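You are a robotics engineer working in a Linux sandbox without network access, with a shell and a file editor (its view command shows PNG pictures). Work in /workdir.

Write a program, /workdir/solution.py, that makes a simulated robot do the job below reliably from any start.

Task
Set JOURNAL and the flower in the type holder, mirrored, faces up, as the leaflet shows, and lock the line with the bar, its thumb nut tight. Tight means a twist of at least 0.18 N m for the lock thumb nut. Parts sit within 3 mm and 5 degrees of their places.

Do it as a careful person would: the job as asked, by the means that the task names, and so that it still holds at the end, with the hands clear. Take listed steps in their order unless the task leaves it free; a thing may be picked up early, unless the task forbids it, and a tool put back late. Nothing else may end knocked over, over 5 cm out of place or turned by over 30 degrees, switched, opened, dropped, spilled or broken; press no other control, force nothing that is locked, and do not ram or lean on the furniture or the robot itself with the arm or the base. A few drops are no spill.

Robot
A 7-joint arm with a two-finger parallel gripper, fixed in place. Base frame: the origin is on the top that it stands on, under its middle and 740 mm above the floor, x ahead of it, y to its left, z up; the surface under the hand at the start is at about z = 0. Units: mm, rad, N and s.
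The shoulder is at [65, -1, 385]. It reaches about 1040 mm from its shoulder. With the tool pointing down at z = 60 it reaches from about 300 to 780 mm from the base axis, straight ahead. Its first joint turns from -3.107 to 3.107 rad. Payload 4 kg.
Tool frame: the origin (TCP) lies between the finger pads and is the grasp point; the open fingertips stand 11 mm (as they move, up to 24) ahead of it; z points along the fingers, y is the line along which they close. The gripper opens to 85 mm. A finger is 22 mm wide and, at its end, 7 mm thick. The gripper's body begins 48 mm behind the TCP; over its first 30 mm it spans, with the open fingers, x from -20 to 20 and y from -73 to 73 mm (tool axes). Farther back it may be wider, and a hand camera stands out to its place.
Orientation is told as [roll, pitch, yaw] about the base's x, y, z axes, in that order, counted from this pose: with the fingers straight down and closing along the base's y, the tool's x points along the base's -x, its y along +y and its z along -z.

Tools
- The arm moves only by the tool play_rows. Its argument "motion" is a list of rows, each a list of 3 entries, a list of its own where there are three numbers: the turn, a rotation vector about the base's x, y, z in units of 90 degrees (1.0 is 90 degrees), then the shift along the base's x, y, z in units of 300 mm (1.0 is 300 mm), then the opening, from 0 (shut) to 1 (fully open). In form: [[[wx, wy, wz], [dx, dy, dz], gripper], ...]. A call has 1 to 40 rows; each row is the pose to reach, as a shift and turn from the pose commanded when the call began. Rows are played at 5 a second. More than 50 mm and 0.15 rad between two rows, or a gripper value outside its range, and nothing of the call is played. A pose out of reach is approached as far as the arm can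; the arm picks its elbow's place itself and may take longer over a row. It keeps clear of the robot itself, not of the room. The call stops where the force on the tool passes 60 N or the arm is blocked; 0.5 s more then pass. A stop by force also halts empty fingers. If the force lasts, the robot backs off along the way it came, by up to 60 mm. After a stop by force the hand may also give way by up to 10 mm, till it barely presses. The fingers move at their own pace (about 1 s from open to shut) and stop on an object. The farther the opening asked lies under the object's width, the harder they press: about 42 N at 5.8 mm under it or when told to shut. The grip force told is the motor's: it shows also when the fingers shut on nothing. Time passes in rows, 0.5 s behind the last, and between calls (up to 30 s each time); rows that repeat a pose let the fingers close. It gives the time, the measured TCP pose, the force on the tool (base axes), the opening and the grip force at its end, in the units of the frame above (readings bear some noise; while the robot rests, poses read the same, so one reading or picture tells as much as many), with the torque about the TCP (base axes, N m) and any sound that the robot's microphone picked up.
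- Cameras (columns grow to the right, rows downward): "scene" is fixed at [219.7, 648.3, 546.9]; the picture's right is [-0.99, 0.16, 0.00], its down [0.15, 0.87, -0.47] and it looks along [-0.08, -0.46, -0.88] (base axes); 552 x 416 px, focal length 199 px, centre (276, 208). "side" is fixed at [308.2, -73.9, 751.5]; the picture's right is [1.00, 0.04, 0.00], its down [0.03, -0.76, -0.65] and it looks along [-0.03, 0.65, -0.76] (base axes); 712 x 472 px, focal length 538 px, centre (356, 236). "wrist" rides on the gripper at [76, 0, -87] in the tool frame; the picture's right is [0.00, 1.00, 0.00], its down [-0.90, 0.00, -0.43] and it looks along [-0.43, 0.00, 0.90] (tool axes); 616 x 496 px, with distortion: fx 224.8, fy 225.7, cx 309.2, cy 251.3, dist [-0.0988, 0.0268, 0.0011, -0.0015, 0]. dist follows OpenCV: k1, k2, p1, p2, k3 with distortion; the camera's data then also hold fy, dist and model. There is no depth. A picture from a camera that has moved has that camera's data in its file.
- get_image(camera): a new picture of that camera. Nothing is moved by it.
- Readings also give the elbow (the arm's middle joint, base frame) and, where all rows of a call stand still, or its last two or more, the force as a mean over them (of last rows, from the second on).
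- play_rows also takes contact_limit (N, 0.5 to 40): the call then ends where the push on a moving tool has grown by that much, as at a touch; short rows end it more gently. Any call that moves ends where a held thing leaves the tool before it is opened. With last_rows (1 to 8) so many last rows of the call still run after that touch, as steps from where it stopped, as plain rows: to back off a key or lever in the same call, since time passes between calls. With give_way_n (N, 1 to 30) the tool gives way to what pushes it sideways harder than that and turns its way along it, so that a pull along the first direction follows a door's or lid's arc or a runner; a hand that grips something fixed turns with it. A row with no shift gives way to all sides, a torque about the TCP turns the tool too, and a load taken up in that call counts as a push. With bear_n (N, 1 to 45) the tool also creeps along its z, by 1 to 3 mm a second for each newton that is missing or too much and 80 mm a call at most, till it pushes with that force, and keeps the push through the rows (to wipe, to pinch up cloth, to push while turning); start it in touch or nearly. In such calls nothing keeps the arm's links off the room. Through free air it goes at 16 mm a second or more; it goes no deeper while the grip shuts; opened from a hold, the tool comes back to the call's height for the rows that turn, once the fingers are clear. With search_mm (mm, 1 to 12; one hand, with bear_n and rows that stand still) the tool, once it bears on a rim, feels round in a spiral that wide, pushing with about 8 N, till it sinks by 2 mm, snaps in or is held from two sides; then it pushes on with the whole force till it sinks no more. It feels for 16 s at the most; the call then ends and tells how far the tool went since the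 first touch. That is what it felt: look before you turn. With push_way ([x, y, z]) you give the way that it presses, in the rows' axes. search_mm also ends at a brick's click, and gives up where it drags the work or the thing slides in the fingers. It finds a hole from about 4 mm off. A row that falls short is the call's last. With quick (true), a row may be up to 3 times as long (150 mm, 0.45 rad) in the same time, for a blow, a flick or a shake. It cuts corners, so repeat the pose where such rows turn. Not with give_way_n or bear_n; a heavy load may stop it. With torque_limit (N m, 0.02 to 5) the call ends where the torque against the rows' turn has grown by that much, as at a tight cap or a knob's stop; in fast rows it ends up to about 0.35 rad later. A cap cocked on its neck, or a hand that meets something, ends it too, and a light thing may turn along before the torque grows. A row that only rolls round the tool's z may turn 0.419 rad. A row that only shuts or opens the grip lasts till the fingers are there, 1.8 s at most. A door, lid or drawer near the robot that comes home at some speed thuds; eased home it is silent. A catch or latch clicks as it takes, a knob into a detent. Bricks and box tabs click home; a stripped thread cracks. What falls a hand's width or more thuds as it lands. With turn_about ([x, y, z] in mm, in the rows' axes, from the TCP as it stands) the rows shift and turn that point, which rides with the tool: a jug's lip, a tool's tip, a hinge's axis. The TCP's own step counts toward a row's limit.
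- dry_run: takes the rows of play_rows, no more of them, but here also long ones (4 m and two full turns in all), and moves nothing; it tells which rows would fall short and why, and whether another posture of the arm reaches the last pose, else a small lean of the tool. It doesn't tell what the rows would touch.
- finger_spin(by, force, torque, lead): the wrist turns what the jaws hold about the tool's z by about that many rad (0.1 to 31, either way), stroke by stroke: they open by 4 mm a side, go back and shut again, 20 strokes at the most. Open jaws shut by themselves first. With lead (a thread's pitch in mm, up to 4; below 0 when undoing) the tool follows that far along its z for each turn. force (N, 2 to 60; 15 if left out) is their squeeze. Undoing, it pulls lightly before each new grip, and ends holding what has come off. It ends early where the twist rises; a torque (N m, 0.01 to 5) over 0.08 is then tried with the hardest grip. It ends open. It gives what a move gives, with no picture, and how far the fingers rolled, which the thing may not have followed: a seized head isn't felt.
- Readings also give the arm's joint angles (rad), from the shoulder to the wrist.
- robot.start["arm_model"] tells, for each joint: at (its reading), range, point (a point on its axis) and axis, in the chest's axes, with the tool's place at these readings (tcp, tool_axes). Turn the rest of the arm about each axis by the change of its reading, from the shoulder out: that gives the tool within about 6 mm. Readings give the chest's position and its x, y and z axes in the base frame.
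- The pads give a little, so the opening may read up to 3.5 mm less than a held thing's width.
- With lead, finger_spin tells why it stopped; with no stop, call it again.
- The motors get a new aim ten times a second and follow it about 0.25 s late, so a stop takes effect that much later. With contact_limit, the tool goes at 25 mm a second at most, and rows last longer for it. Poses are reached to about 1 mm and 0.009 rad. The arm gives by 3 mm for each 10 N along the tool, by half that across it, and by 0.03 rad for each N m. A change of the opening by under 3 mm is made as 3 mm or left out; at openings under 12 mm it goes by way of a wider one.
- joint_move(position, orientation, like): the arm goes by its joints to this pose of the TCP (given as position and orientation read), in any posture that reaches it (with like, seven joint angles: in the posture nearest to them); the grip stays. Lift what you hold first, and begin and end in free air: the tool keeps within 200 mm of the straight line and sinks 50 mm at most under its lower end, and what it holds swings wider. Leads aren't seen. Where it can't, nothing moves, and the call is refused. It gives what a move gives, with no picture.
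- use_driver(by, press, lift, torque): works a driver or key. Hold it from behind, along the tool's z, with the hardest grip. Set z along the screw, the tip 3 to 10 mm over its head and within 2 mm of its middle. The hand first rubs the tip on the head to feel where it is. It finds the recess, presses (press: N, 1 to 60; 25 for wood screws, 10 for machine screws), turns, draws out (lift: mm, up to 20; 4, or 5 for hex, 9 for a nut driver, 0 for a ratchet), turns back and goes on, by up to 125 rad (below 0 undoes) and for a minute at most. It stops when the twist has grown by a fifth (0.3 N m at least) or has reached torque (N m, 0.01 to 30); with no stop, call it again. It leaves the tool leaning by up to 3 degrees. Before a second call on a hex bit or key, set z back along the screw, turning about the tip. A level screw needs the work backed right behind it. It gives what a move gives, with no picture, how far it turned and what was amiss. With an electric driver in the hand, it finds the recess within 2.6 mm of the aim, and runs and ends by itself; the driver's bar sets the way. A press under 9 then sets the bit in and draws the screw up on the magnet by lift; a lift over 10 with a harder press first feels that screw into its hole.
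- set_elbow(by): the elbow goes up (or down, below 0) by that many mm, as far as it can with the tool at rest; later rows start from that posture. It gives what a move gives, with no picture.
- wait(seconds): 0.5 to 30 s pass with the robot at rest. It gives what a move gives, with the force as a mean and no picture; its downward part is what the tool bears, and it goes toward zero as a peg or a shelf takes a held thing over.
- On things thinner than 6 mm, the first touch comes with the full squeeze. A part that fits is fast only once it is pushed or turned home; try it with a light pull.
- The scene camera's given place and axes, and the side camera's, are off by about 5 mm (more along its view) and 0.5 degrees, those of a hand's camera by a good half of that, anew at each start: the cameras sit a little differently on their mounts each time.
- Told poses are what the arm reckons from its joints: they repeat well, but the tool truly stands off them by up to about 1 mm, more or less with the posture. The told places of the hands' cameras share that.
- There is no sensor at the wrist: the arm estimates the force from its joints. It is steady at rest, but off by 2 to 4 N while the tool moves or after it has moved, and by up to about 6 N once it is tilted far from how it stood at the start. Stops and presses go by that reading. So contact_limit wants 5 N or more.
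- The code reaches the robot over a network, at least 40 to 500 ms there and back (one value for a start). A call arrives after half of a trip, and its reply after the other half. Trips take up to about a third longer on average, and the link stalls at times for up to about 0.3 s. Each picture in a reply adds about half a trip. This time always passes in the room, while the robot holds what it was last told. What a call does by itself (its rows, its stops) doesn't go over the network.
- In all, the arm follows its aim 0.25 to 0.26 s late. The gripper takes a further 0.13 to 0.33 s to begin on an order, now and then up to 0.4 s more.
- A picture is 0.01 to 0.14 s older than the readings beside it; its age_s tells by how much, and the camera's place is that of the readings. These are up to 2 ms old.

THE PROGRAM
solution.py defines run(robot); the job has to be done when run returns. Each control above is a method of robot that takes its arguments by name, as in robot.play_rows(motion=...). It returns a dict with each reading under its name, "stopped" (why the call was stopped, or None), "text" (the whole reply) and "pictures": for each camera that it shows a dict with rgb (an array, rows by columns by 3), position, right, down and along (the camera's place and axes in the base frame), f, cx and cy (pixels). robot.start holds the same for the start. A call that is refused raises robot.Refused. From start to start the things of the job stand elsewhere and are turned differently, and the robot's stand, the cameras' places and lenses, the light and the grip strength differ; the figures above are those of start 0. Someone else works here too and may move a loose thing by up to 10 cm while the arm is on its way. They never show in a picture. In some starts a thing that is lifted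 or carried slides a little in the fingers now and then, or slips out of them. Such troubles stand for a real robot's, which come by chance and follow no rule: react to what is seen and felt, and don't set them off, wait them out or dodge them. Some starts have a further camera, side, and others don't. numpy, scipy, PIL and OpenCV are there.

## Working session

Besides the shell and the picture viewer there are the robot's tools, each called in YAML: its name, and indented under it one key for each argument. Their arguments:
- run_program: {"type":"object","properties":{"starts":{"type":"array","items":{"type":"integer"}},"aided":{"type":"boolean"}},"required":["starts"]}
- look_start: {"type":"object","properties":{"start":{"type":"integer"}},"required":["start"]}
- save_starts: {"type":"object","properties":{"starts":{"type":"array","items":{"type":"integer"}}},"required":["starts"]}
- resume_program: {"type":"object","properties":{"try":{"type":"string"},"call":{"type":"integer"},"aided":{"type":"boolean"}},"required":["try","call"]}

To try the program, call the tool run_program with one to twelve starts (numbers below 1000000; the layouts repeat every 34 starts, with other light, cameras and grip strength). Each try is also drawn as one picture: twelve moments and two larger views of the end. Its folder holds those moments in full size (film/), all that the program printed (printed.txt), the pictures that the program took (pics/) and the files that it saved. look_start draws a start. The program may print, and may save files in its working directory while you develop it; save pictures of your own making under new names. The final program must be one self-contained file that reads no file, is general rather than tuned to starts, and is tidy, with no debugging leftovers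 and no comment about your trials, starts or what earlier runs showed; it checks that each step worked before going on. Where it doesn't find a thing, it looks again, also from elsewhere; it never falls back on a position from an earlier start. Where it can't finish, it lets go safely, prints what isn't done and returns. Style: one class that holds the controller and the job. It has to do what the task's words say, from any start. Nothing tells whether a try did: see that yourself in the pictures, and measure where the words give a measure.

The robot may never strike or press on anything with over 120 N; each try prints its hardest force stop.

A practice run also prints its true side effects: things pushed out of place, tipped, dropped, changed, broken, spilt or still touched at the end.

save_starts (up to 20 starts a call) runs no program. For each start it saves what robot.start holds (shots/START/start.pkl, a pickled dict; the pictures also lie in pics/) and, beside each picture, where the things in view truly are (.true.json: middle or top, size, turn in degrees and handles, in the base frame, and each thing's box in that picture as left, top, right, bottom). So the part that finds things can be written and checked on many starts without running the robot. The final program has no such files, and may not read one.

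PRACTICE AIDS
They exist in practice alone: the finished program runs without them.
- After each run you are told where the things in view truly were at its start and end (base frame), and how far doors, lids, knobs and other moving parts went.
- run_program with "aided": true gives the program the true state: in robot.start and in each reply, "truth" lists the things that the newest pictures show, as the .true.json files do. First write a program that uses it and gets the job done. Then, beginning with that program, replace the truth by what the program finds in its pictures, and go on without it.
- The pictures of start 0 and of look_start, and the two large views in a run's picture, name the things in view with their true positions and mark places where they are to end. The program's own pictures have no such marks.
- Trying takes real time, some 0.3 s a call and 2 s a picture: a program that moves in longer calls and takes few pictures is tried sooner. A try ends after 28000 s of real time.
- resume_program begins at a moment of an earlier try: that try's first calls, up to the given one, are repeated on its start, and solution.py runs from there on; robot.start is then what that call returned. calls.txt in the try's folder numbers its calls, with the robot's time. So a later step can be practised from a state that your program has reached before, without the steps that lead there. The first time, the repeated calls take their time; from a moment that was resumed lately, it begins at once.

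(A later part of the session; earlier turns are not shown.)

run_program:
  starts: [34,35,36,37,38,39,40,41,42,43,44,45]
  aided: true

```text
start 34: the program ran to its end; ended at 13 s after 10 calls; force stops 0; side effects: none; picture: runs/007_start34/film.png
truly, at the start (base frame, mm): letter j type middle [385.0, 717.0, 17.0], turned 30.0 degrees; letter o type middle [369.0, 653.0, 17.0], turned 30.0 degrees; letter u type middle [353.0, 588.0, 17.0], turned 30.0 degrees; letter r type middle [409.0, 676.0, 17.0], turned 30.0 degrees; letter n type middle [329.0, 630.0, 17.0], turned 30.0 degrees; letter a type middle [265.0, 649.0, 17.0], turned 30.0 degrees; letter l type middle [289.0, 607.0, 17.0], turned 30.0 degrees; flower type middle [393.0, 611.0, 17.0], turned 30.0 degrees; lock bar middle [142.0, 234.0, 5.0], turned 85.0 degrees; lock thumb nut middle [75.0, 278.0, 6.0], turned 124.0 degrees; leaflet middle [-15.0, 686.0, 133.0], turned 53.0 degrees; letter t type middle [313.0, 565.0, 17.0], turned 30.0 degrees
truly, at the end (base frame, mm): letter j type middle [385.0, 717.0, 17.0], turned 30.0 degrees; letter o type middle [369.0, 653.0, 17.0], turned 30.0 degrees; letter u type middle [353.0, 588.0, 17.0], turned 30.0 degrees; letter r type middle [409.0, 676.0, 17.0], turned 30.0 degrees; letter n type middle [329.0, 630.0, 17.0], turned 30.0 degrees; letter a type middle [265.0, 649.0, 17.0], turned 30.0 degrees; letter l type middle [289.0, 607.0, 17.0], turned 30.0 degrees; flower type middle [393.0, 611.0, 17.0], turned 30.0 degrees; lock bar middle [142.0, 234.0, 5.0], turned 85.0 degrees; lock thumb nut middle [75.0, 278.0, 6.0], turned 124.0 degrees; letter t type middle [313.0, 565.0, 17.0], turned 30.0 degrees
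0.9 go [ 78.7 414.6 400. ] err [  0.   -0.4 -22.7] [2 0 0] [1.1, 2.2, -1.3] 85.2 0.0 stopped in row 1: the arm was blocked (arm near the robot's body); the commanded pose is now the measured one ['stops so far: 1', "stopped in row 1: the arm was blocked (arm near the robot's body); the commanded pose is now the measured one"]
2.9 go [ 89.5 471.6 400. ] err [ 0.1 -0.2 -1. ] [-2 -1  1] [-0.5, 0.1, 0.7] 85.2 0.1  ['stops so far: 1']
5.0 go [ 89.5 471.6 400. ] err [-0.1 -0.1 -0.7] [-1  5  4] [-0.7, 1.5, 1.0] 85.2 0.2  ['stops so far: 1']
[1.674, 0.403, 0.262, 1.377, -0.108, 1.375, -0.023]
set_elbow {'by': 200} 5.9 [89.4, 471.5, 399.5] [-0.005, -0.002, -1.754] [-0.7, 1.5, 1.0] [-0.12, 0.03, -0.09] 85.2 None ['out of reach, approached as far as the arm can: row 1', 'stops so far: 1'] ['out of reach, approached as far as the arm can', 'stops so far']
[1.674, 0.403, 0.262, 1.377, -0.108, 1.375, -0.023] [47.9, 165.8, 771.0]
6.9 go [ 89.5 471.6 400. ] err [-0.3  0.  -0.5] [ 6 -3 -5] [-0.4, 0.7, 1.3] 85.2 0.1  ['stops so far: 1']
[1.681, 0.4, 0.265, 1.384, -0.103, 1.367, -0.037]
9.4 go [-147.5  456.8  400. ] err [-0.6  0.1 -0.3] [ 1 -3 -2] [0.2, 2.3, 1.3] 85.2 0.1  ['stops so far: 1']
[1.712, 0.524, -0.501, 1.244, 0.248, 1.435, -0.309]
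12.8 go [304.6 370.9 400. ] err [ 0.1 -0.2 -0.2] [ 3  0 -2] [-1.0, 1.7, 0.3] 85.2 0.0  ['stops so far: 1']
[0.874, 0.34, -0.155, 1.468, 0.051, 1.335, -0.15]

start 35: the program ran to its end; ended at 15 s after 10 calls; force stops 0; side effects: none; picture: runs/007_start35/film.png
truly, at the start (base frame, mm): letter j type middle [802.0, 202.0, 17.0], turned -30.0 degrees; letter o type middle [738.0, 184.0, 17.0], turned -30.0 degrees; letter u type middle [674.0, 166.0, 17.0], turned -30.0 degrees; letter r type middle [778.0, 161.0, 17.0], turned -30.0 degrees; letter n type middle [699.0, 207.0, 17.0], turned -30.0 degrees; letter a type middle [683.0, 272.0, 17.0], turned -30.0 degrees; letter l type middle [659.0, 231.0, 17.0], turned -30.0 degrees; flower type middle [714.0, 143.0, 17.0], turned -30.0 degrees; lock bar middle [263.0, 191.0, 5.0], turned 122.0 degrees; lock thumb nut middle [291.0, 286.0, 6.0], turned -11.0 degrees
truly, at the end (base frame, mm): letter j type middle [802.0, 202.0, 17.0], turned -30.0 degrees; letter o type middle [738.0, 184.0, 17.0], turned -30.0 degrees; letter u type middle [674.0, 166.0, 17.0], turned -30.0 degrees; letter r type middle [778.0, 161.0, 17.0], turned -30.0 degrees; letter n type middle [699.0, 207.0, 17.0], turned -30.0 degrees; letter a type middle [683.0, 272.0, 17.0], turned -30.0 degrees; letter l type middle [659.0, 231.0, 17.0], turned -30.0 degrees; flower type middle [714.0, 143.0, 17.0], turned -30.0 degrees; lock bar middle [263.0, 191.0, 5.0], turned 122.0 degrees; lock thumb nut middle [291.0, 286.0, 6.0], turned -11.0 degrees
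1.4 go [ 517.5 -167.1  400. ] err [-0.5  0.   0.3] [-1 -2  0] [2.3, -0.7, -0.8] 85.2 0.0  
4.2 go [ 456.8 -147.5  400. ] err [-0.1  0.6 -0.4] [-2 -3 -1] [0.3, -1.9, -0.6] 85.2 0.1  
7.2 go [ 456.8 -147.5  400. ] err [-0.3 -0.3 -0.2] [ 0  0 -1] [1.7, -0.1, 0.4] 85.2 0.0  
[-0.213, 0.284, 0.199, 1.545, -0.058, 1.318, 0.103]
set_elbow {'by': 200} 8.1 [456.5, -147.8, 399.6] [0.0, 0.0, 2.826] [1.7, -0.2, 0.4] [0.2, 0.4, -0.03] 85.2 None ['out of reach, approached as far as the arm can: row 1'] ['out of reach, approached as far as the arm can']
[-0.211, 0.284, 0.199, 1.545, -0.058, 1.318, 0.101] [176.0, -31.1, 787.8]
9.1 go [ 456.8 -147.5  400. ] err [-0.2 -0.1  0.7] [0 0 5] [2.1, 0.3, 0.5] 85.2 0.1  
[-0.213, 0.284, 0.197, 1.541, -0.058, 1.321, 0.11]
11.3 go [471.6  89.6 400. ] err [0.  0.8 0.3] [2 4 1] [2.2, -1.0, -0.8] 85.2 0.0  
[0.176, 0.286, -0.047, 1.539, 0.01, 1.321, -0.037]
14.8 go [ 330.1 -348.4  400. ] err [-0.4  0.   0.7] [ 2 -2 -1] [0.3, 0.3, 0.4] 85.2 0.0  
[-0.599, 0.339, 0.454, 1.491, -0.154, 1.349, 0.25]

start 36: the program ran to its end; ended at 13 s after 10 calls; force stops 0; side effects: none; picture: runs/007_start36/film.png
truly, at the start (base frame, mm): letter j type middle [767.0, 202.0, 17.0], turned -15.0 degrees; letter o type middle [710.0, 168.0, 17.0], turned -15.0 degrees; letter u type middle [653.0, 133.0, 17.0], turned -15.0 degrees; letter r type middle [755.0, 156.0, 17.0], turned -15.0 degrees; letter n type middle [666.0, 180.0, 17.0], turned -15.0 degrees; letter a type middle [634.0, 238.0, 17.0], turned -15.0 degrees; letter l type middle [621.0, 192.0, 17.0], turned -15.0 degrees; flower type middle [698.0, 122.0, 17.0], turned -15.0 degrees; lock bar middle [225.0, 294.0, 5.0], turned -67.0 degrees; lock thumb nut middle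 [253.0, 37.0, 6.0], turned 86.0 degrees; leaflet middle [499.0, 485.0, 133.0], turned 10.0 degrees; letter d type middle [678.0, 226.0, 17.0], turned -15.0 degrees; letter t type middle [609.0, 145.0, 17.0], turned -15.0 degrees; letter e type middle [723.0, 214.0, 17.0], turned -15.0 degrees; type case middle [688.0, 174.0, 6.0], turned -15.0 degrees
truly, at the end (base frame, mm): letter j type middle [767.0, 202.0, 17.0], turned -15.0 degrees; letter o type middle [710.0, 168.0, 17.0], turned -15.0 degrees; letter u type middle [653.0, 133.0, 17.0], turned -15.0 degrees; letter r type middle [755.0, 156.0, 17.0], turned -15.0 degrees; letter n type middle [666.0, 180.0, 17.0], turned -15.0 degrees; letter a type middle [634.0, 238.0, 17.0], turned -15.0 degrees; letter l type middle [621.0, 192.0, 17.0], turned -15.0 degrees; flower type middle [698.0, 122.0, 17.0], turned -15.0 degrees; lock bar middle [225.0, 294.0, 5.0], turned -67.0 degrees; lock thumb nut middle [253.0, 37.0, 6.0], turned 86.0 degrees; letter t type middle [609.0, 145.0, 17.0], turned -15.0 degrees
1.2 go [448.8 356.7 400. ] err [-0.2 -0.7 -0.3] [ 0 -2  0] [1.0, 1.2, 0.2] 85.3 0.1  
3.5 go [375.8 298.7 400. ] err [-0.3 -0.3  0.1] [ 1 -2 -2] [-0.9, 1.0, -1.1] 85.3 0.1  
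6.1 go [375.8 298.7 400. ] err [ 0.5 -0.3  0.3] [ 0  0 -1] [-0.5, 2.0, 0.5] 85.3 0.1  
[1.07, 0.323, 0.442, 1.511, -0.14, 1.339, 0.054]
set_elbow {'by': 200} 6.9 [376.4, 298.3, 400.4] [0.0, 0.0, -2.47] [-0.5, 2.0, 0.6] [-0.09, 0.12, -0.21] 85.3 None ['out of reach, approached as far as the arm can: row 1'] ['out of reach, approached as far as the arm can']
[1.07, 0.323, 0.442, 1.511, -0.14, 1.339, 0.056] [131.0, 115.9, 782.9]
7.9 go [375.8 298.7 400. ] err [-0.5  0.2 -0.8] [0 0 0] [-0.2, 0.7, 2.0] 85.3 0.0  
[1.072, 0.323, 0.442, 1.515, -0.14, 1.335, 0.052]
10.1 go [186.6 442.3 400. ] err [-0.6  0.4 -1. ] [-4 -4 -1] [-0.3, -0.7, 0.7] 85.3 0.0  
[1.45, 0.374, 0.232, 1.421, -0.082, 1.358, -0.045]
13.3 go [473.   81.9 400. ] err [-0.4 -0.  -0.4] [ 1  3 -4] [-0.6, -1.0, 0.3] 85.3 0.0  
[0.635, 0.305, 0.604, 1.56, -0.178, 1.333, 0.157]

start 37: the program ran to its end; ended at 15 s after 10 calls; force stops 0; side effects: none; picture: runs/007_start37/film.png
truly, at the start (base frame, mm): letter j type middle [816.0, 293.0, 17.0], turned -7.0 degrees; letter o type middle [764.0, 251.0, 17.0], turned -7.0 degrees; letter u type middle [712.0, 209.0, 17.0], turned -7.0 degrees; letter r type middle [810.0, 245.0, 17.0], turned -7.0 degrees; letter n type middle [718.0, 257.0, 17.0], turned -7.0 degrees; letter a type middle [679.0, 310.0, 17.0], turned -7.0 degrees; letter l type middle [673.0, 263.0, 17.0], turned -7.0 degrees; flower type middle [758.0, 203.0, 17.0], turned -7.0 degrees; lock bar middle [460.0, 85.0, 5.0], turned 35.0 degrees; lock thumb nut middle [519.0, 321.0, 6.0], turned -157.0 degrees
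truly, at the end (base frame, mm): letter j type middle [816.0, 293.0, 17.0], turned -7.0 degrees; letter o type middle [764.0, 251.0, 17.0], turned -7.0 degrees; letter u type middle [712.0, 209.0, 17.0], turned -7.0 degrees; letter r type middle [810.0, 245.0, 17.0], turned -7.0 degrees; letter n type middle [718.0, 257.0, 17.0], turned -7.0 degrees; letter a type middle [679.0, 310.0, 17.0], turned -7.0 degrees; letter l type middle [673.0, 263.0, 17.0], turned -7.0 degrees; flower type middle [758.0, 203.0, 17.0], turned -7.0 degrees; lock bar middle [460.0, 85.0, 5.0], turned 35.0 degrees; lock thumb nut middle [519.0, 321.0, 6.0], turned -157.0 degrees
1.3 go [ 526.1 -136.2  400. ] err [ 0.1  0.  -0.4] [0 0 0] [0.4, 0.2, 0.0] 85.1 0.0  
4.2 go [ 464.7 -120.3  400. ] err [ 0.  -0.1 -0.1] [ 5  1 -1] [1.2, -0.2, 0.4] 85.1 0.2  
7.2 go [ 464.7 -120.3  400. ] err [ 0.2 -0.4 -0.2] [-3  3  3] [-0.1, -0.1, -0.5] 85.1 0.1  
[-0.105, 0.284, 0.251, 1.546, -0.07, 1.319, 0.112]
set_elbow {'by': 200} 8.1 [464.9, -120.6, 399.6] [0.004, -0.002, 2.889] [-0.2, 0.0, -0.6] [0.12, 0.0, -0.11] 85.1 None ['out of reach, approached as far as the arm can: row 1'] ['out of reach, approached as far as the arm can']
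[-0.103, 0.286, 0.251, 1.546, -0.07, 1.319, 0.11] [178.9, -18.1, 787.9]
9.2 go [ 464.7 -120.3  400. ] err [-0.4  0.7  0.3] [ 5 -1  0] [0.8, 0.0, -0.6] 85.1 0.0  
[-0.108, 0.283, 0.251, 1.55, -0.077, 1.319, 0.115]
11.6 go [465.5 117.2 400. ] err [-0.4  1.1  0.5] [ 5 -4 -1] [0.7, -0.7, 0.5] 85.1 0.0  
[0.279, 0.279, 0.0, 1.546, -0.003, 1.311, -0.031]
15.0 go [ 350.1 -328.4  400. ] err [-0.1 -0.1  0.6] [ 1 -2 -2] [0.7, -0.4, -1.2] 85.1 0.0  
[-0.503, 0.333, 0.494, 1.503, -0.162, 1.344, 0.253]

start 38: the program ran to its end; ended at 13 s after 10 calls; force stops 0; side effects: none; picture: runs/007_start38/film.png
truly, at the start (base frame, mm): letter j type middle [711.0, 194.0, 17.0], turned -29.0 degrees; letter o type middle [648.0, 175.0, 17.0], turned -29.0 degrees; letter u type middle [584.0, 156.0, 17.0], turned -29.0 degrees; letter r type middle [688.0, 152.0, 17.0], turned -29.0 degrees; letter n type middle [608.0, 198.0, 17.0], turned -29.0 degrees; letter a type middle [591.0, 262.0, 17.0], turned -29.0 degrees; letter l type middle [568.0, 220.0, 17.0], turned -29.0 degrees; flower type middle [624.0, 133.0, 17.0], turned -29.0 degrees; lock bar middle [355.0, 157.0, 5.0], turned -17.0 degrees; lock thumb nut middle [303.0, 360.0, 6.0], turned 114.0 degrees; foil proof board middle [40.0, 486.0, 2.0], turned 6.0 degrees; leaflet middle [457.0, 599.0, 133.0], turned -1.0 degrees
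truly, at the end (base frame, mm): letter j type middle [711.0, 194.0, 17.0], turned -29.0 degrees; letter o type middle [648.0, 175.0, 17.0], turned -29.0 degrees; letter u type middle [584.0, 156.0, 17.0], turned -29.0 degrees; letter r type middle [688.0, 152.0, 17.0], turned -29.0 degrees; letter n type middle [608.0, 198.0, 17.0], turned -29.0 degrees; letter a type middle [591.0, 262.0, 17.0], turned -29.0 degrees; letter l type middle [568.0, 220.0, 17.0], turned -29.0 degrees; flower type middle [624.0, 133.0, 17.0], turned -29.0 degrees; lock bar middle [355.0, 157.0, 5.0], turned -17.0 degrees; lock thumb nut middle [303.0, 360.0, 6.0], turned 114.0 degrees; letter t type middle [544.0, 178.0, 17.0], turned -29.0 degrees; letter d type middle [631.0, 239.0, 17.0], turned -29.0 degrees
1.0 go [209.2 388.1 400. ] err [ 0.1 -0.8  0.7] [2 0 0] [-1.1, 0.9, -1.6] 85.2 0.0  
3.2 go [227.8 422.5 400. ] err [-0.4  0.4  0.4] [-4  2  5] [0.0, -1.3, -0.2] 85.2 0.0  
5.6 go [227.8 422.5 400. ] err [ 0.  -0.   0.2] [ 1  3 -3] [-2.1, -1.0, -1.5] 85.2 0.0  
[1.396, 0.361, 0.307, 1.442, -0.113, 1.354, -0.01]
set_elbow {'by': 200} 6.5 [227.8, 422.5, 400.4] [-0.003, 0.0, -2.067] [-2.0, -1.0, -1.5] [0.05, -0.23, -0.05] 85.2 None ['out of reach, approached as far as the arm can: row 1'] ['out of reach, approached as far as the arm can']
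[1.396, 0.361, 0.305, 1.442, -0.113, 1.354, -0.009] [91.9, 147.0, 778.0]
7.5 go [227.8 422.5 400. ] err [0.  0.1 0.3] [ 2 -6 -2] [-1.9, -0.6, -1.9] 85.2 0.0  
[1.403, 0.358, 0.307, 1.447, -0.105, 1.347, -0.017]
9.6 go [ -2.7 480.  400. ] err [-0.7 -0.3 -0.6] [ 6 -4  1] [-0.2, -0.7, 0.2] 85.2 0.0  
[1.644, 0.429, -0.093, 1.332, 0.044, 1.379, -0.159]
13.1 go [402.4 261.6 400. ] err [ 0.3 -0.4 -0.6] [-5 -5  0] [0.0, -0.2, 1.0] 85.2 0.1  
[0.834, 0.304, 0.248, 1.522, -0.068, 1.323, -0.005]

start 39: the program ran to its end; ended at 15 s after 10 calls; force stops 0; side effects: none; picture: runs/007_start39/film.png
truly, at the start (base frame, mm): letter j type middle [853.0, 189.0, 17.0], turned -29.0 degrees; letter o type middle [789.0, 169.0, 17.0], turned -29.0 degrees; letter u type middle [726.0, 149.0, 17.0], turned -29.0 degrees; letter r type middle [830.0, 147.0, 17.0], turned -29.0 degrees; letter n type middle [749.0, 191.0, 17.0], turned -29.0 degrees; letter a type middle [732.0, 256.0, 17.0], turned -29.0 degrees; letter l type middle [709.0, 214.0, 17.0], turned -29.0 degrees; flower type middle [766.0, 127.0, 17.0], turned -29.0 degrees; lock bar middle [239.0, 218.0, 5.0], turned -116.0 degrees; lock thumb nut middle [426.0, 274.0, 6.0], turned -16.0 degrees; letter t type middle [686.0, 172.0, 17.0], turned -29.0 degrees; type case middle [769.0, 180.0, 6.0], turned -29.0 degrees; letter d type middle [772.0, 233.0, 17.0], turned -29.0 degrees; letter e type middle [813.0, 211.0, 17.0], turned -29.0 degrees
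truly, at the end (base frame, mm): letter j type middle [853.0, 189.0, 17.0], turned -29.0 degrees; letter o type middle [789.0, 169.0, 17.0], turned -29.0 degrees; letter u type middle [726.0, 149.0, 17.0], turned -29.0 degrees; letter r type middle [830.0, 147.0, 17.0], turned -29.0 degrees; letter n type middle [749.0, 191.0, 17.0], turned -29.0 degrees; letter a type middle [732.0, 256.0, 17.0], turned -29.0 degrees; letter l type middle [709.0, 214.0, 17.0], turned -29.0 degrees; flower type middle [766.0, 127.0, 17.0], turned -29.0 degrees; lock bar middle [239.0, 218.0, 5.0], turned -116.0 degrees; lock thumb nut middle [426.0, 274.0, 6.0], turned -16.0 degrees
1.2 go [542.8 -30.2 400. ] err [ 0.1 -0.4  0.1] [-2 -1  0] [2.6, -1.0, 2.8] 85.0 0.0  
4.2 go [479.3 -26.7 400. ] err [-0.2 -0.5  0.2] [0 0 0] [2.6, 0.4, 1.5] 85.0 0.1  
7.4 go [479.3 -26.7 400. ] err [ 0.2 -0.2  0. ] [ 0  2 -1] [2.9, -1.2, 3.0] 85.0 0.1  
[0.108, 0.279, 0.234, 1.553, -0.066, 1.318, 0.077]
set_elbow {'by': 200} 8.3 [479.4, -27.0, 399.8] [0.0, -0.001, 3.084] [3.0, -1.3, 3.0] [0.15, 0.39, 0.04] 85.0 None ['out of reach, approached as far as the arm can: row 1'] ['out of reach, approached as far as the arm can']
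[0.108, 0.279, 0.234, 1.553, -0.066, 1.318, 0.077] [178.0, 7.0, 789.0]
9.3 go [479.3 -26.7 400. ] err [ 0.1 -0.3 -0.1] [ 0  1 -2] [3.0, -1.2, 3.0] 85.0 0.1  
[0.108, 0.279, 0.234, 1.553, -0.066, 1.318, 0.077]
11.7 go [433.4 206.4 400. ] err [-0.3 -0.5 -0.3] [ 4 -4  0] [1.0, -0.6, 3.0] 85.0 0.1  
[0.485, 0.29, -0.021, 1.534, 0.003, 1.312, -0.061]
15.2 go [ 407.8 -253.2  400. ] err [-0.1 -0.9  0.7] [ 0 -4  1] [2.0, 0.6, 1.2] 85.0 0.1  
[-0.262, 0.316, 0.517, 1.531, -0.161, 1.333, 0.239]

start 40: the program ran to its end; ended at 14 s after 10 calls; force stops 0; side effects: none; picture: runs/007_start40/film.png
truly, at the start (base frame, mm): letter j type middle [749.0, 215.0, 17.0], turned -17.0 degrees; letter o type middle [691.0, 183.0, 17.0], turned -17.0 degrees; letter u type middle [633.0, 150.0, 17.0], turned -17.0 degrees; letter r type middle [735.0, 169.0, 17.0], turned -17.0 degrees; letter n type middle [647.0, 196.0, 17.0], turned -17.0 degrees; letter a type middle [617.0, 256.0, 17.0], turned -17.0 degrees; letter l type middle [603.0, 210.0, 17.0], turned -17.0 degrees; flower type middle [677.0, 137.0, 17.0], turned -17.0 degrees; lock bar middle [375.0, 395.0, 5.0], turned 135.0 degrees; lock thumb nut middle [171.0, 206.0, 6.0], turned -169.0 degrees; leaflet middle [400.0, 548.0, 133.0], turned -3.0 degrees; letter t type middle [589.0, 164.0, 17.0], turned -17.0 degrees; letter d type middle [661.0, 242.0, 17.0], turned -17.0 degrees; foil proof board middle [40.0, 436.0, 2.0], turned 6.0 degrees
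truly, at the end (base frame, mm): letter j type middle [749.0, 215.0, 17.0], turned -17.0 degrees; letter o type middle [691.0, 183.0, 17.0], turned -17.0 degrees; letter u type middle [633.0, 150.0, 17.0], turned -17.0 degrees; letter r type middle [735.0, 169.0, 17.0], turned -17.0 degrees; letter n type middle [647.0, 196.0, 17.0], turned -17.0 degrees; letter a type middle [617.0, 256.0, 17.0], turned -17.0 degrees; letter l type middle [603.0, 210.0, 17.0], turned -17.0 degrees; flower type middle [677.0, 137.0, 17.0], turned -17.0 degrees; lock bar middle [375.0, 395.0, 5.0], turned 135.0 degrees; lock thumb nut middle [171.0, 206.0, 6.0], turned -169.0 degrees; letter t type middle [589.0, 164.0, 17.0], turned -17.0 degrees; letter d type middle [661.0, 242.0, 17.0], turned -17.0 degrees
1.4 go [368.9 399.  400. ] err [-0.2  0.1  0.1] [2 0 0] [-1.4, 1.0, -0.3] 85.2 0.0  
3.8 go [325.9 352.4 400. ] err [ 0.3 -0.4  0.6] [ 1 -2 -3] [0.7, 1.4, 1.6] 85.2 0.1  
6.4 go [325.9 352.4 400. ] err [ 0.2 -0.1 -0.6] [2 2 1] [-2.1, 3.5, 0.4] 85.2 0.0  
[1.066, 0.328, 0.209, 1.485, -0.073, 1.335, -0.026]
set_elbow {'by': 200} 7.2 [326.1, 352.3, 399.6] [-0.003, 0.0, -2.316] [-2.2, 3.7, 0.3] [-0.51, -0.16, 0.01] 85.2 None ['out of reach, approached as far as the arm can: row 1'] ['out of reach, approached as far as the arm can']
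[1.066, 0.328, 0.208, 1.485, -0.073, 1.335, -0.026] [131.0, 116.9, 783.1]
8.2 go [325.9 352.4 400. ] err [ 0.3 -0.2  0.7] [-2 -2  1] [-1.7, 2.9, 0.8] 85.2 0.1  
[1.098, 0.328, 0.248, 1.482, -0.079, 1.34, -0.021]
10.5 go [117.  465.5 400. ] err [ 0. -0.  0.] [-4 -6  0] [-1.9, 2.0, 1.2] 85.2 0.1  
[1.478, 0.394, 0.042, 1.381, -0.01, 1.37, -0.113]
13.8 go [454.9 153.1 400. ] err [-0.2 -0.2  0.6] [ 1 -2 -6] [-1.6, -0.1, 0.4] 85.2 0.0  
[0.658, 0.291, 0.394, 1.548, -0.113, 1.325, 0.07]

start 41: the program ran to its end; ended at 18 s after 10 calls; force stops 0; side effects: none; picture: runs/007_start41/film.png
truly, at the start (base frame, mm): letter j type middle [776.0, 308.0, 17.0], turned 5.0 degrees; letter o type middle [734.0, 256.0, 17.0], turned 5.0 degrees; letter u type middle [692.0, 204.0, 17.0], turned 5.0 degrees; letter r type middle [780.0, 260.0, 17.0], turned 5.0 degrees; letter n type middle [688.0, 252.0, 17.0], turned 5.0 degrees; letter a type middle [639.0, 296.0, 17.0], turned 5.0 degrees; letter l type middle [643.0, 249.0, 17.0], turned 5.0 degrees; flower type middle [738.0, 208.0, 17.0], turned 5.0 degrees; lock bar middle [194.0, 326.0, 5.0], turned -140.0 degrees; lock thumb nut middle [420.0, 180.0, 6.0], turned 142.0 degrees
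truly, at the end (base frame, mm): letter j type middle [776.0, 308.0, 17.0], turned 5.0 degrees; letter o type middle [734.0, 256.0, 17.0], turned 5.0 degrees; letter u type middle [692.0, 204.0, 17.0], turned 5.0 degrees; letter r type middle [780.0, 260.0, 17.0], turned 5.0 degrees; letter n type middle [688.0, 252.0, 17.0], turned 5.0 degrees; letter a type middle [639.0, 296.0, 17.0], turned 5.0 degrees; letter l type middle [643.0, 249.0, 17.0], turned 5.0 degrees; flower type middle [738.0, 208.0, 17.0], turned 5.0 degrees; lock bar middle [194.0, 326.0, 5.0], turned -140.0 degrees; lock thumb nut middle [420.0, 180.0, 6.0], turned 142.0 degrees
1.4 go [ 508.1 -193.4  400. ] err [-0.4 -0.7  0.6] [-2 -2  0] [0.4, 0.9, 0.1] 85.2 0.0  
4.3 go [ 448.6 -170.8  400. ] err [-0.4  0.2  0.1] [3 1 0] [1.1, 1.3, 0.4] 85.2 0.0  
7.4 go [ 448.6 -170.8  400. ] err [ 0.3 -0.2  0. ] [ 2 -1  2] [0.9, 1.3, 0.0] 85.2 0.0  
[-0.278, 0.29, 0.192, 1.538, -0.058, 1.321, 0.113]
set_elbow {'by': 200} 8.6 [448.9, -170.9, 400.1] [-0.002, 0.0, 2.779] [0.7, 1.3, 0.0] [-0.2, 0.08, 0.0] 85.2 None ['out of reach, approached as far as the arm can: row 1'] ['out of reach, approached as far as the arm can']
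[-0.278, 0.29, 0.192, 1.538, -0.058, 1.321, 0.112] [175.0, -38.1, 788.1]
9.9 go [ 448.6 -170.8  400. ] err [ 0.3 -0.1  0.1] [ 2 -1  1] [1.0, 1.5, 0.1] 85.2 0.1  
[-0.278, 0.29, 0.192, 1.538, -0.058, 1.321, 0.112]
12.8 go [475.5  65.2 400. ] err [-0.5  0.9 -0.7] [-2  2  0] [0.7, 0.4, 1.1] 85.2 0.1  
[0.119, 0.283, -0.051, 1.546, 0.017, 1.316, -0.035]
17.0 go [ 311.8 -364.9  400. ] err [-0.7  0.  -0.8] [-1  2  0] [0.8, 1.8, 1.0] 85.2 0.1  
[-0.654, 0.344, 0.45, 1.487, -0.15, 1.346, 0.251]

start 42: the program ran to its end; ended at 15 s after 10 calls; force stops 0; side effects: none; picture: runs/007_start42/film.png
truly, at the start (base frame, mm): letter j type middle [748.0, 303.0, 17.0], turned -15.0 degrees; letter o type middle [691.0, 269.0, 17.0], turned -15.0 degrees; letter u type middle [634.0, 234.0, 17.0], turned -15.0 degrees; letter r type middle [736.0, 256.0, 17.0], turned -15.0 degrees; letter n type middle [647.0, 281.0, 17.0], turned -15.0 degrees; letter a type middle [615.0, 339.0, 17.0], turned -15.0 degrees; letter l type middle [603.0, 293.0, 17.0], turned -15.0 degrees; flower type middle [679.0, 222.0, 17.0], turned -15.0 degrees; lock bar middle [419.0, 329.0, 5.0], turned -170.0 degrees; lock thumb nut middle [346.0, 36.0, 6.0], turned -93.0 degrees
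truly, at the end (base frame, mm): letter j type middle [748.0, 303.0, 17.0], turned -15.0 degrees; letter o type middle [691.0, 269.0, 17.0], turned -15.0 degrees; letter u type middle [634.0, 234.0, 17.0], turned -15.0 degrees; letter r type middle [736.0, 256.0, 17.0], turned -15.0 degrees; letter n type middle [647.0, 281.0, 17.0], turned -15.0 degrees; letter a type middle [615.0, 339.0, 17.0], turned -15.0 degrees; letter l type middle [603.0, 293.0, 17.0], turned -15.0 degrees; flower type middle [679.0, 222.0, 17.0], turned -15.0 degrees; lock bar middle [419.0, 329.0, 5.0], turned -170.0 degrees; lock thumb nut middle [346.0, 36.0, 6.0], turned -93.0 degrees
0.8 go [463.4 -52.9 400. ] err [ 0.  -0.4  0.2] [ 0 -2  0] [-1.6, 1.3, -1.8] 85.2 0.2  
3.7 go [476.9 -54.4 400. ] err [ 0.3  0.3 -0.2] [-4  2  1] [-3.0, 0.5, 0.8] 85.2 0.0  
6.8 go [476.9 -54.4 400. ] err [ 0.3  0.  -0.2] [-2 -2  4] [0.0, 1.4, -0.9] 85.2 0.0  
[0.084, 0.279, 0.288, 1.557, -0.079, 1.314, 0.103]
set_elbow {'by': 200} 7.7 [477.1, -54.2, 399.8] [0.002, 0.002, 3.03] [-0.1, 1.4, -1.0] [-0.28, -0.19, 0.07] 85.2 None ['out of reach, approached as far as the arm can: row 1'] ['out of reach, approached as far as the arm can']
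[0.084, 0.279, 0.288, 1.557, -0.08, 1.314, 0.101] [178.3, 4.2, 788.9]
8.8 go [476.9 -54.4 400. ] err [ 0.2  0.2 -0.2] [-2 -2  2] [0.0, 1.4, -1.0] 85.2 0.0  
[0.084, 0.279, 0.288, 1.557, -0.08, 1.314, 0.101]
11.1 go [444.6 180.9 400. ] err [-0.1 -0.2  0.4] [ 0  0 -2] [-2.1, 0.0, -0.3] 85.2 0.1  
[0.461, 0.288, 0.033, 1.532, -0.01, 1.319, -0.042]
14.8 go [ 392.4 -276.4  400. ] err [-0.1 -0.8  0.4] [ 4 -3 -3] [-3.1, 0.6, -1.5] 85.2 0.1  
[-0.297, 0.33, 0.565, 1.52, -0.183, 1.346, 0.265]

start 43: the program ran to its end; ended at 15 s after 10 calls; force stops 0; side effects: none; picture: runs/007_start43/film.png
truly, at the start (base frame, mm): letter j type middle [698.0, 342.0, 17.0], turned 34.0 degrees; letter o type middle [687.0, 277.0, 17.0], turned 34.0 degrees; letter u type middle [675.0, 211.0, 17.0], turned 34.0 degrees; letter r type middle [725.0, 302.0, 17.0], turned 34.0 degrees; letter n type middle [648.0, 251.0, 17.0], turned 34.0 degrees; letter a type middle [583.0, 266.0, 17.0], turned 34.0 degrees; letter l type middle [610.0, 226.0, 17.0], turned 34.0 degrees; flower type middle [713.0, 237.0, 17.0], turned 34.0 degrees; lock bar middle [408.0, 336.0, 5.0], turned 9.0 degrees; lock thumb nut middle [371.0, 112.0, 6.0], turned 67.0 degrees; leaflet middle [378.0, 538.0, 133.0], turned 5.0 degrees; foil proof board middle [40.0, 486.0, 2.0], turned 6.0 degrees; letter d type middle [622.0, 291.0, 17.0], turned 34.0 degrees; letter e type middle [660.0, 317.0, 17.0], turned 34.0 degrees
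truly, at the end (base frame, mm): letter j type middle [698.0, 342.0, 17.0], turned 34.0 degrees; letter o type middle [687.0, 277.0, 17.0], turned 34.0 degrees; letter u type middle [675.0, 211.0, 17.0], turned 34.0 degrees; letter r type middle [725.0, 302.0, 17.0], turned 34.0 degrees; letter n type middle [648.0, 251.0, 17.0], turned 34.0 degrees; letter a type middle [583.0, 266.0, 17.0], turned 34.0 degrees; letter l type middle [610.0, 226.0, 17.0], turned 34.0 degrees; flower type middle [713.0, 237.0, 17.0], turned 34.0 degrees; lock bar middle [408.0, 336.0, 5.0], turned 9.0 degrees; lock thumb nut middle [371.0, 112.0, 6.0], turned 67.0 degrees; letter t type middle [636.0, 186.0, 17.0], turned 34.0 degrees; letter d type middle [622.0, 291.0, 17.0], turned 34.0 degrees
1.6 go [325.1 410.6 400. ] err [-0.3 -0.9  0.8] [ 2 -2  0] [-1.1, 1.6, -0.3] 85.0 0.0  
4.0 go [298.  376.3 400. ] err [-0.5 -1.2  0. ] [ 0  0 -8] [-0.2, 1.3, 0.6] 85.0 0.2  
6.7 go [298.  376.3 400. ] err [ 0.  -0.   0.2] [0 3 0] [0.1, 0.9, 0.1] 85.0 0.0  
[1.185, 0.339, 0.262, 1.471, -0.091, 1.346, -0.016]
set_elbow {'by': 200} 7.7 [298.1, 376.3, 400.3] [-0.002, -0.002, -2.24] [0.1, 0.9, 0.1] [-0.18, 0.12, -0.23] 85.0 None ['out of reach, approached as far as the arm can: row 1'] ['out of reach, approached as far as the arm can']
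[1.185, 0.339, 0.262, 1.471, -0.091, 1.346, -0.016] [118.0, 129.0, 781.2]
8.8 go [298.  376.3 400. ] err [ 0.1 -0.2 -0.8] [0 3 0] [0.3, 1.1, 1.0] 85.0 0.1  
[1.185, 0.339, 0.262, 1.473, -0.091, 1.342, -0.016]
11.1 go [ 81.1 473.1 400. ] err [-0.6 -0.5 -0.6] [ 1 -3 -5] [1.4, 1.5, 0.0] 85.0 0.1  
[1.497, 0.403, -0.044, 1.37, 0.021, 1.367, -0.145]
14.7 go [441.9 187.4 400. ] err [-0.2 -1.1 -0.3] [ 1  3 -2] [0.9, 1.0, 0.0] 85.0 0.1  
[0.756, 0.298, 0.415, 1.545, -0.124, 1.326, 0.073]

start 44: the program ran to its end; ended at 15 s after 10 calls; force stops 0; side effects: none; picture: runs/007_start44/film.png
truly, at the start (base frame, mm): letter j type middle [681.0, 207.0, 17.0], turned 32.0 degrees; letter o type middle [668.0, 142.0, 17.0], turned 32.0 degrees; letter u type middle [654.0, 77.0, 17.0], turned 32.0 degrees; letter r type middle [707.0, 167.0, 17.0], turned 32.0 degrees; letter n type middle [629.0, 118.0, 17.0], turned 32.0 degrees; letter a type middle [564.0, 134.0, 17.0], turned 32.0 degrees; letter l type middle [590.0, 93.0, 17.0], turned 32.0 degrees; flower type middle [693.0, 102.0, 17.0], turned 32.0 degrees; lock bar middle [224.0, 305.0, 5.0], turned -141.0 degrees; lock thumb nut middle [530.0, 346.0, 6.0], turned -4.0 degrees; letter t type middle [615.0, 53.0, 17.0], turned 32.0 degrees; letter d type middle [603.0, 158.0, 17.0], turned 32.0 degrees; type case middle [648.0, 130.0, 6.0], turned 32.0 degrees
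truly, at the end (base frame, mm): letter j type middle [681.0, 207.0, 17.0], turned 32.0 degrees; letter o type middle [668.0, 142.0, 17.0], turned 32.0 degrees; letter u type middle [654.0, 77.0, 17.0], turned 32.0 degrees; letter r type middle [707.0, 167.0, 17.0], turned 32.0 degrees; letter n type middle [629.0, 118.0, 17.0], turned 32.0 degrees; letter a type middle [564.0, 134.0, 17.0], turned 32.0 degrees; letter l type middle [590.0, 93.0, 17.0], turned 32.0 degrees; flower type middle [693.0, 102.0, 17.0], turned 32.0 degrees; lock bar middle [224.0, 305.0, 5.0], turned -141.0 degrees; lock thumb nut middle [530.0, 346.0, 6.0], turned -4.0 degrees
1.2 go [ 518.7 -161.5  400. ] err [-0.2 -0.2  0. ] [ 0 -2 -2] [-3.2, -1.9, 1.6] 85.2 0.0  
4.0 go [ 458.3 -142.7  400. ] err [-0.5  0.3 -0.1] [4 1 3] [-1.8, -1.7, 1.3] 85.2 0.1  
7.0 go [ 458.3 -142.7  400. ] err [ 0.2 -0.1 -0.2] [-2  1 -4] [-0.8, -1.9, 1.3] 85.2 0.0  
[-0.176, 0.286, 0.227, 1.545, -0.063, 1.319, 0.106]
set_elbow {'by': 200} 8.0 [458.4, -142.7, 399.6] [0.002, 0.0, 2.836] [-0.8, -1.9, 1.2] [0.32, -0.14, -0.06] 85.2 None ['out of reach, approached as far as the arm can: row 1'] ['out of reach, approached as far as the arm can']
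[-0.176, 0.286, 0.229, 1.545, -0.063, 1.319, 0.105] [177.0, -26.0, 787.9]
9.0 go [ 458.3 -142.7  400. ] err [ 0.4 -0.   0.7] [-2  1  5] [-0.9, -1.2, 1.0] 85.2 0.0  
[-0.176, 0.284, 0.227, 1.543, -0.063, 1.321, 0.113]
11.2 go [470.6  94.5 400. ] err [-0.   1.3  0.2] [ 4 -1  5] [-1.6, -0.2, 0.2] 85.2 0.0  
[0.208, 0.283, -0.021, 1.543, 0.003, 1.316, -0.026]
14.7 go [ 333.8 -344.9  400. ] err [-0.7 -0.3  0.2] [ 4 -4  4] [-0.2, 0.8, 1.9] 85.2 0.1  
[-0.572, 0.339, 0.475, 1.494, -0.161, 1.347, 0.264]

start 45: the program ran to its end; ended at 16 s after 10 calls; force stops 0; side effects: none; picture: runs/007_start45/film.png
truly, at the start (base frame, mm): letter j type middle [509.0, 593.0, 17.0], turned 40.0 degrees; letter o type middle [504.0, 527.0, 17.0], turned 40.0 degrees; letter u type middle [499.0, 460.0, 17.0], turned 40.0 degrees; letter r type middle [539.0, 556.0, 17.0], turned 40.0 degrees; letter n type middle [469.0, 497.0, 17.0], turned 40.0 degrees; letter a type middle [402.0, 505.0, 17.0], turned 40.0 degrees; letter l type middle [433.0, 468.0, 17.0], turned 40.0 degrees; flower type middle [535.0, 490.0, 17.0], turned 40.0 degrees; lock bar middle [359.0, 340.0, 5.0], turned -81.0 degrees; lock thumb nut middle [244.0, 204.0, 6.0], turned -63.0 degrees; letter t type middle [464.0, 431.0, 17.0], turned 40.0 degrees; leaflet middle [102.0, 517.0, 133.0], turned 34.0 degrees; letter d type middle [438.0, 534.0, 17.0], turned 40.0 degrees; type case middle [486.0, 512.0, 6.0], turned 40.0 degrees; letter e type middle [473.0, 564.0, 17.0], turned 40.0 degrees
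truly, at the end (base frame, mm): letter j type middle [509.0, 593.0, 17.0], turned 40.0 degrees; letter o type middle [504.0, 527.0, 17.0], turned 40.0 degrees; letter u type middle [499.0, 460.0, 17.0], turned 40.0 degrees; letter r type middle [539.0, 556.0, 17.0], turned 40.0 degrees; letter n type middle [469.0, 497.0, 17.0], turned 40.0 degrees; letter a type middle [402.0, 505.0, 17.0], turned 40.0 degrees; letter l type middle [433.0, 468.0, 17.0], turned 40.0 degrees; flower type middle [535.0, 490.0, 17.0], turned 40.0 degrees; lock bar middle [359.0, 340.0, 5.0], turned -81.0 degrees; lock thumb nut middle [244.0, 204.0, 6.0], turned -63.0 degrees
1.6 go [321.5 332.6 400. ] err [-0.4 -0.3  0.9] [ 2 -2  0] [0.7, -0.8, -0.3] 85.2 0.2  
4.1 go [333.6 345.1 400. ] err [0.4 0.5 0.2] [-3 -1  2] [-0.6, -1.0, 1.2] 85.2 0.1  
6.9 go [333.6 345.1 400. ] err [ 0.6 -0.6  0.1] [0 0 2] [-1.2, -0.1, 0.5] 85.2 0.1  
[1.086, 0.326, 0.265, 1.489, -0.086, 1.339, -0.009]
set_elbow {'by': 200} 8.0 [334.2, 344.5, 400.1] [0.0, 0.0, -2.335] [-1.2, -0.1, 0.3] [-0.01, -0.16, -0.05] 85.2 None ['out of reach, approached as far as the arm can: row 1'] ['out of reach, approached as far as the arm can']
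[1.086, 0.326, 0.265, 1.489, -0.086, 1.339, -0.007] [129.0, 118.2, 783.1]
9.2 go [333.6 345.1 400. ] err [-0.5  0.6  0.1] [ 0  0 -5] [-1.0, -0.1, 0.1] 85.2 0.1  
[1.089, 0.326, 0.265, 1.489, -0.086, 1.339, -0.019]
11.8 go [127.3 462.8 400. ] err [-0.9  0.3 -0.2] [-3 -4 -1] [-0.1, 0.3, 1.4] 85.2 0.1  
[1.442, 0.393, 0.019, 1.384, -0.002, 1.368, -0.122]
15.6 go [458.2 142.9 400. ] err [-0.5  0.4  0.3] [-2 -3 -6] [0.1, -1.3, 1.3] 85.2 0.1  
[0.621, 0.288, 0.372, 1.55, -0.103, 1.321, 0.059]
```

```bash
cd /workdir && sed -i '1i import builtins\ndef print(*a):\n    with open("log.txt","a") as f: builtins.print(*a,file=f)' solution.py
```

```text
(no output)
```

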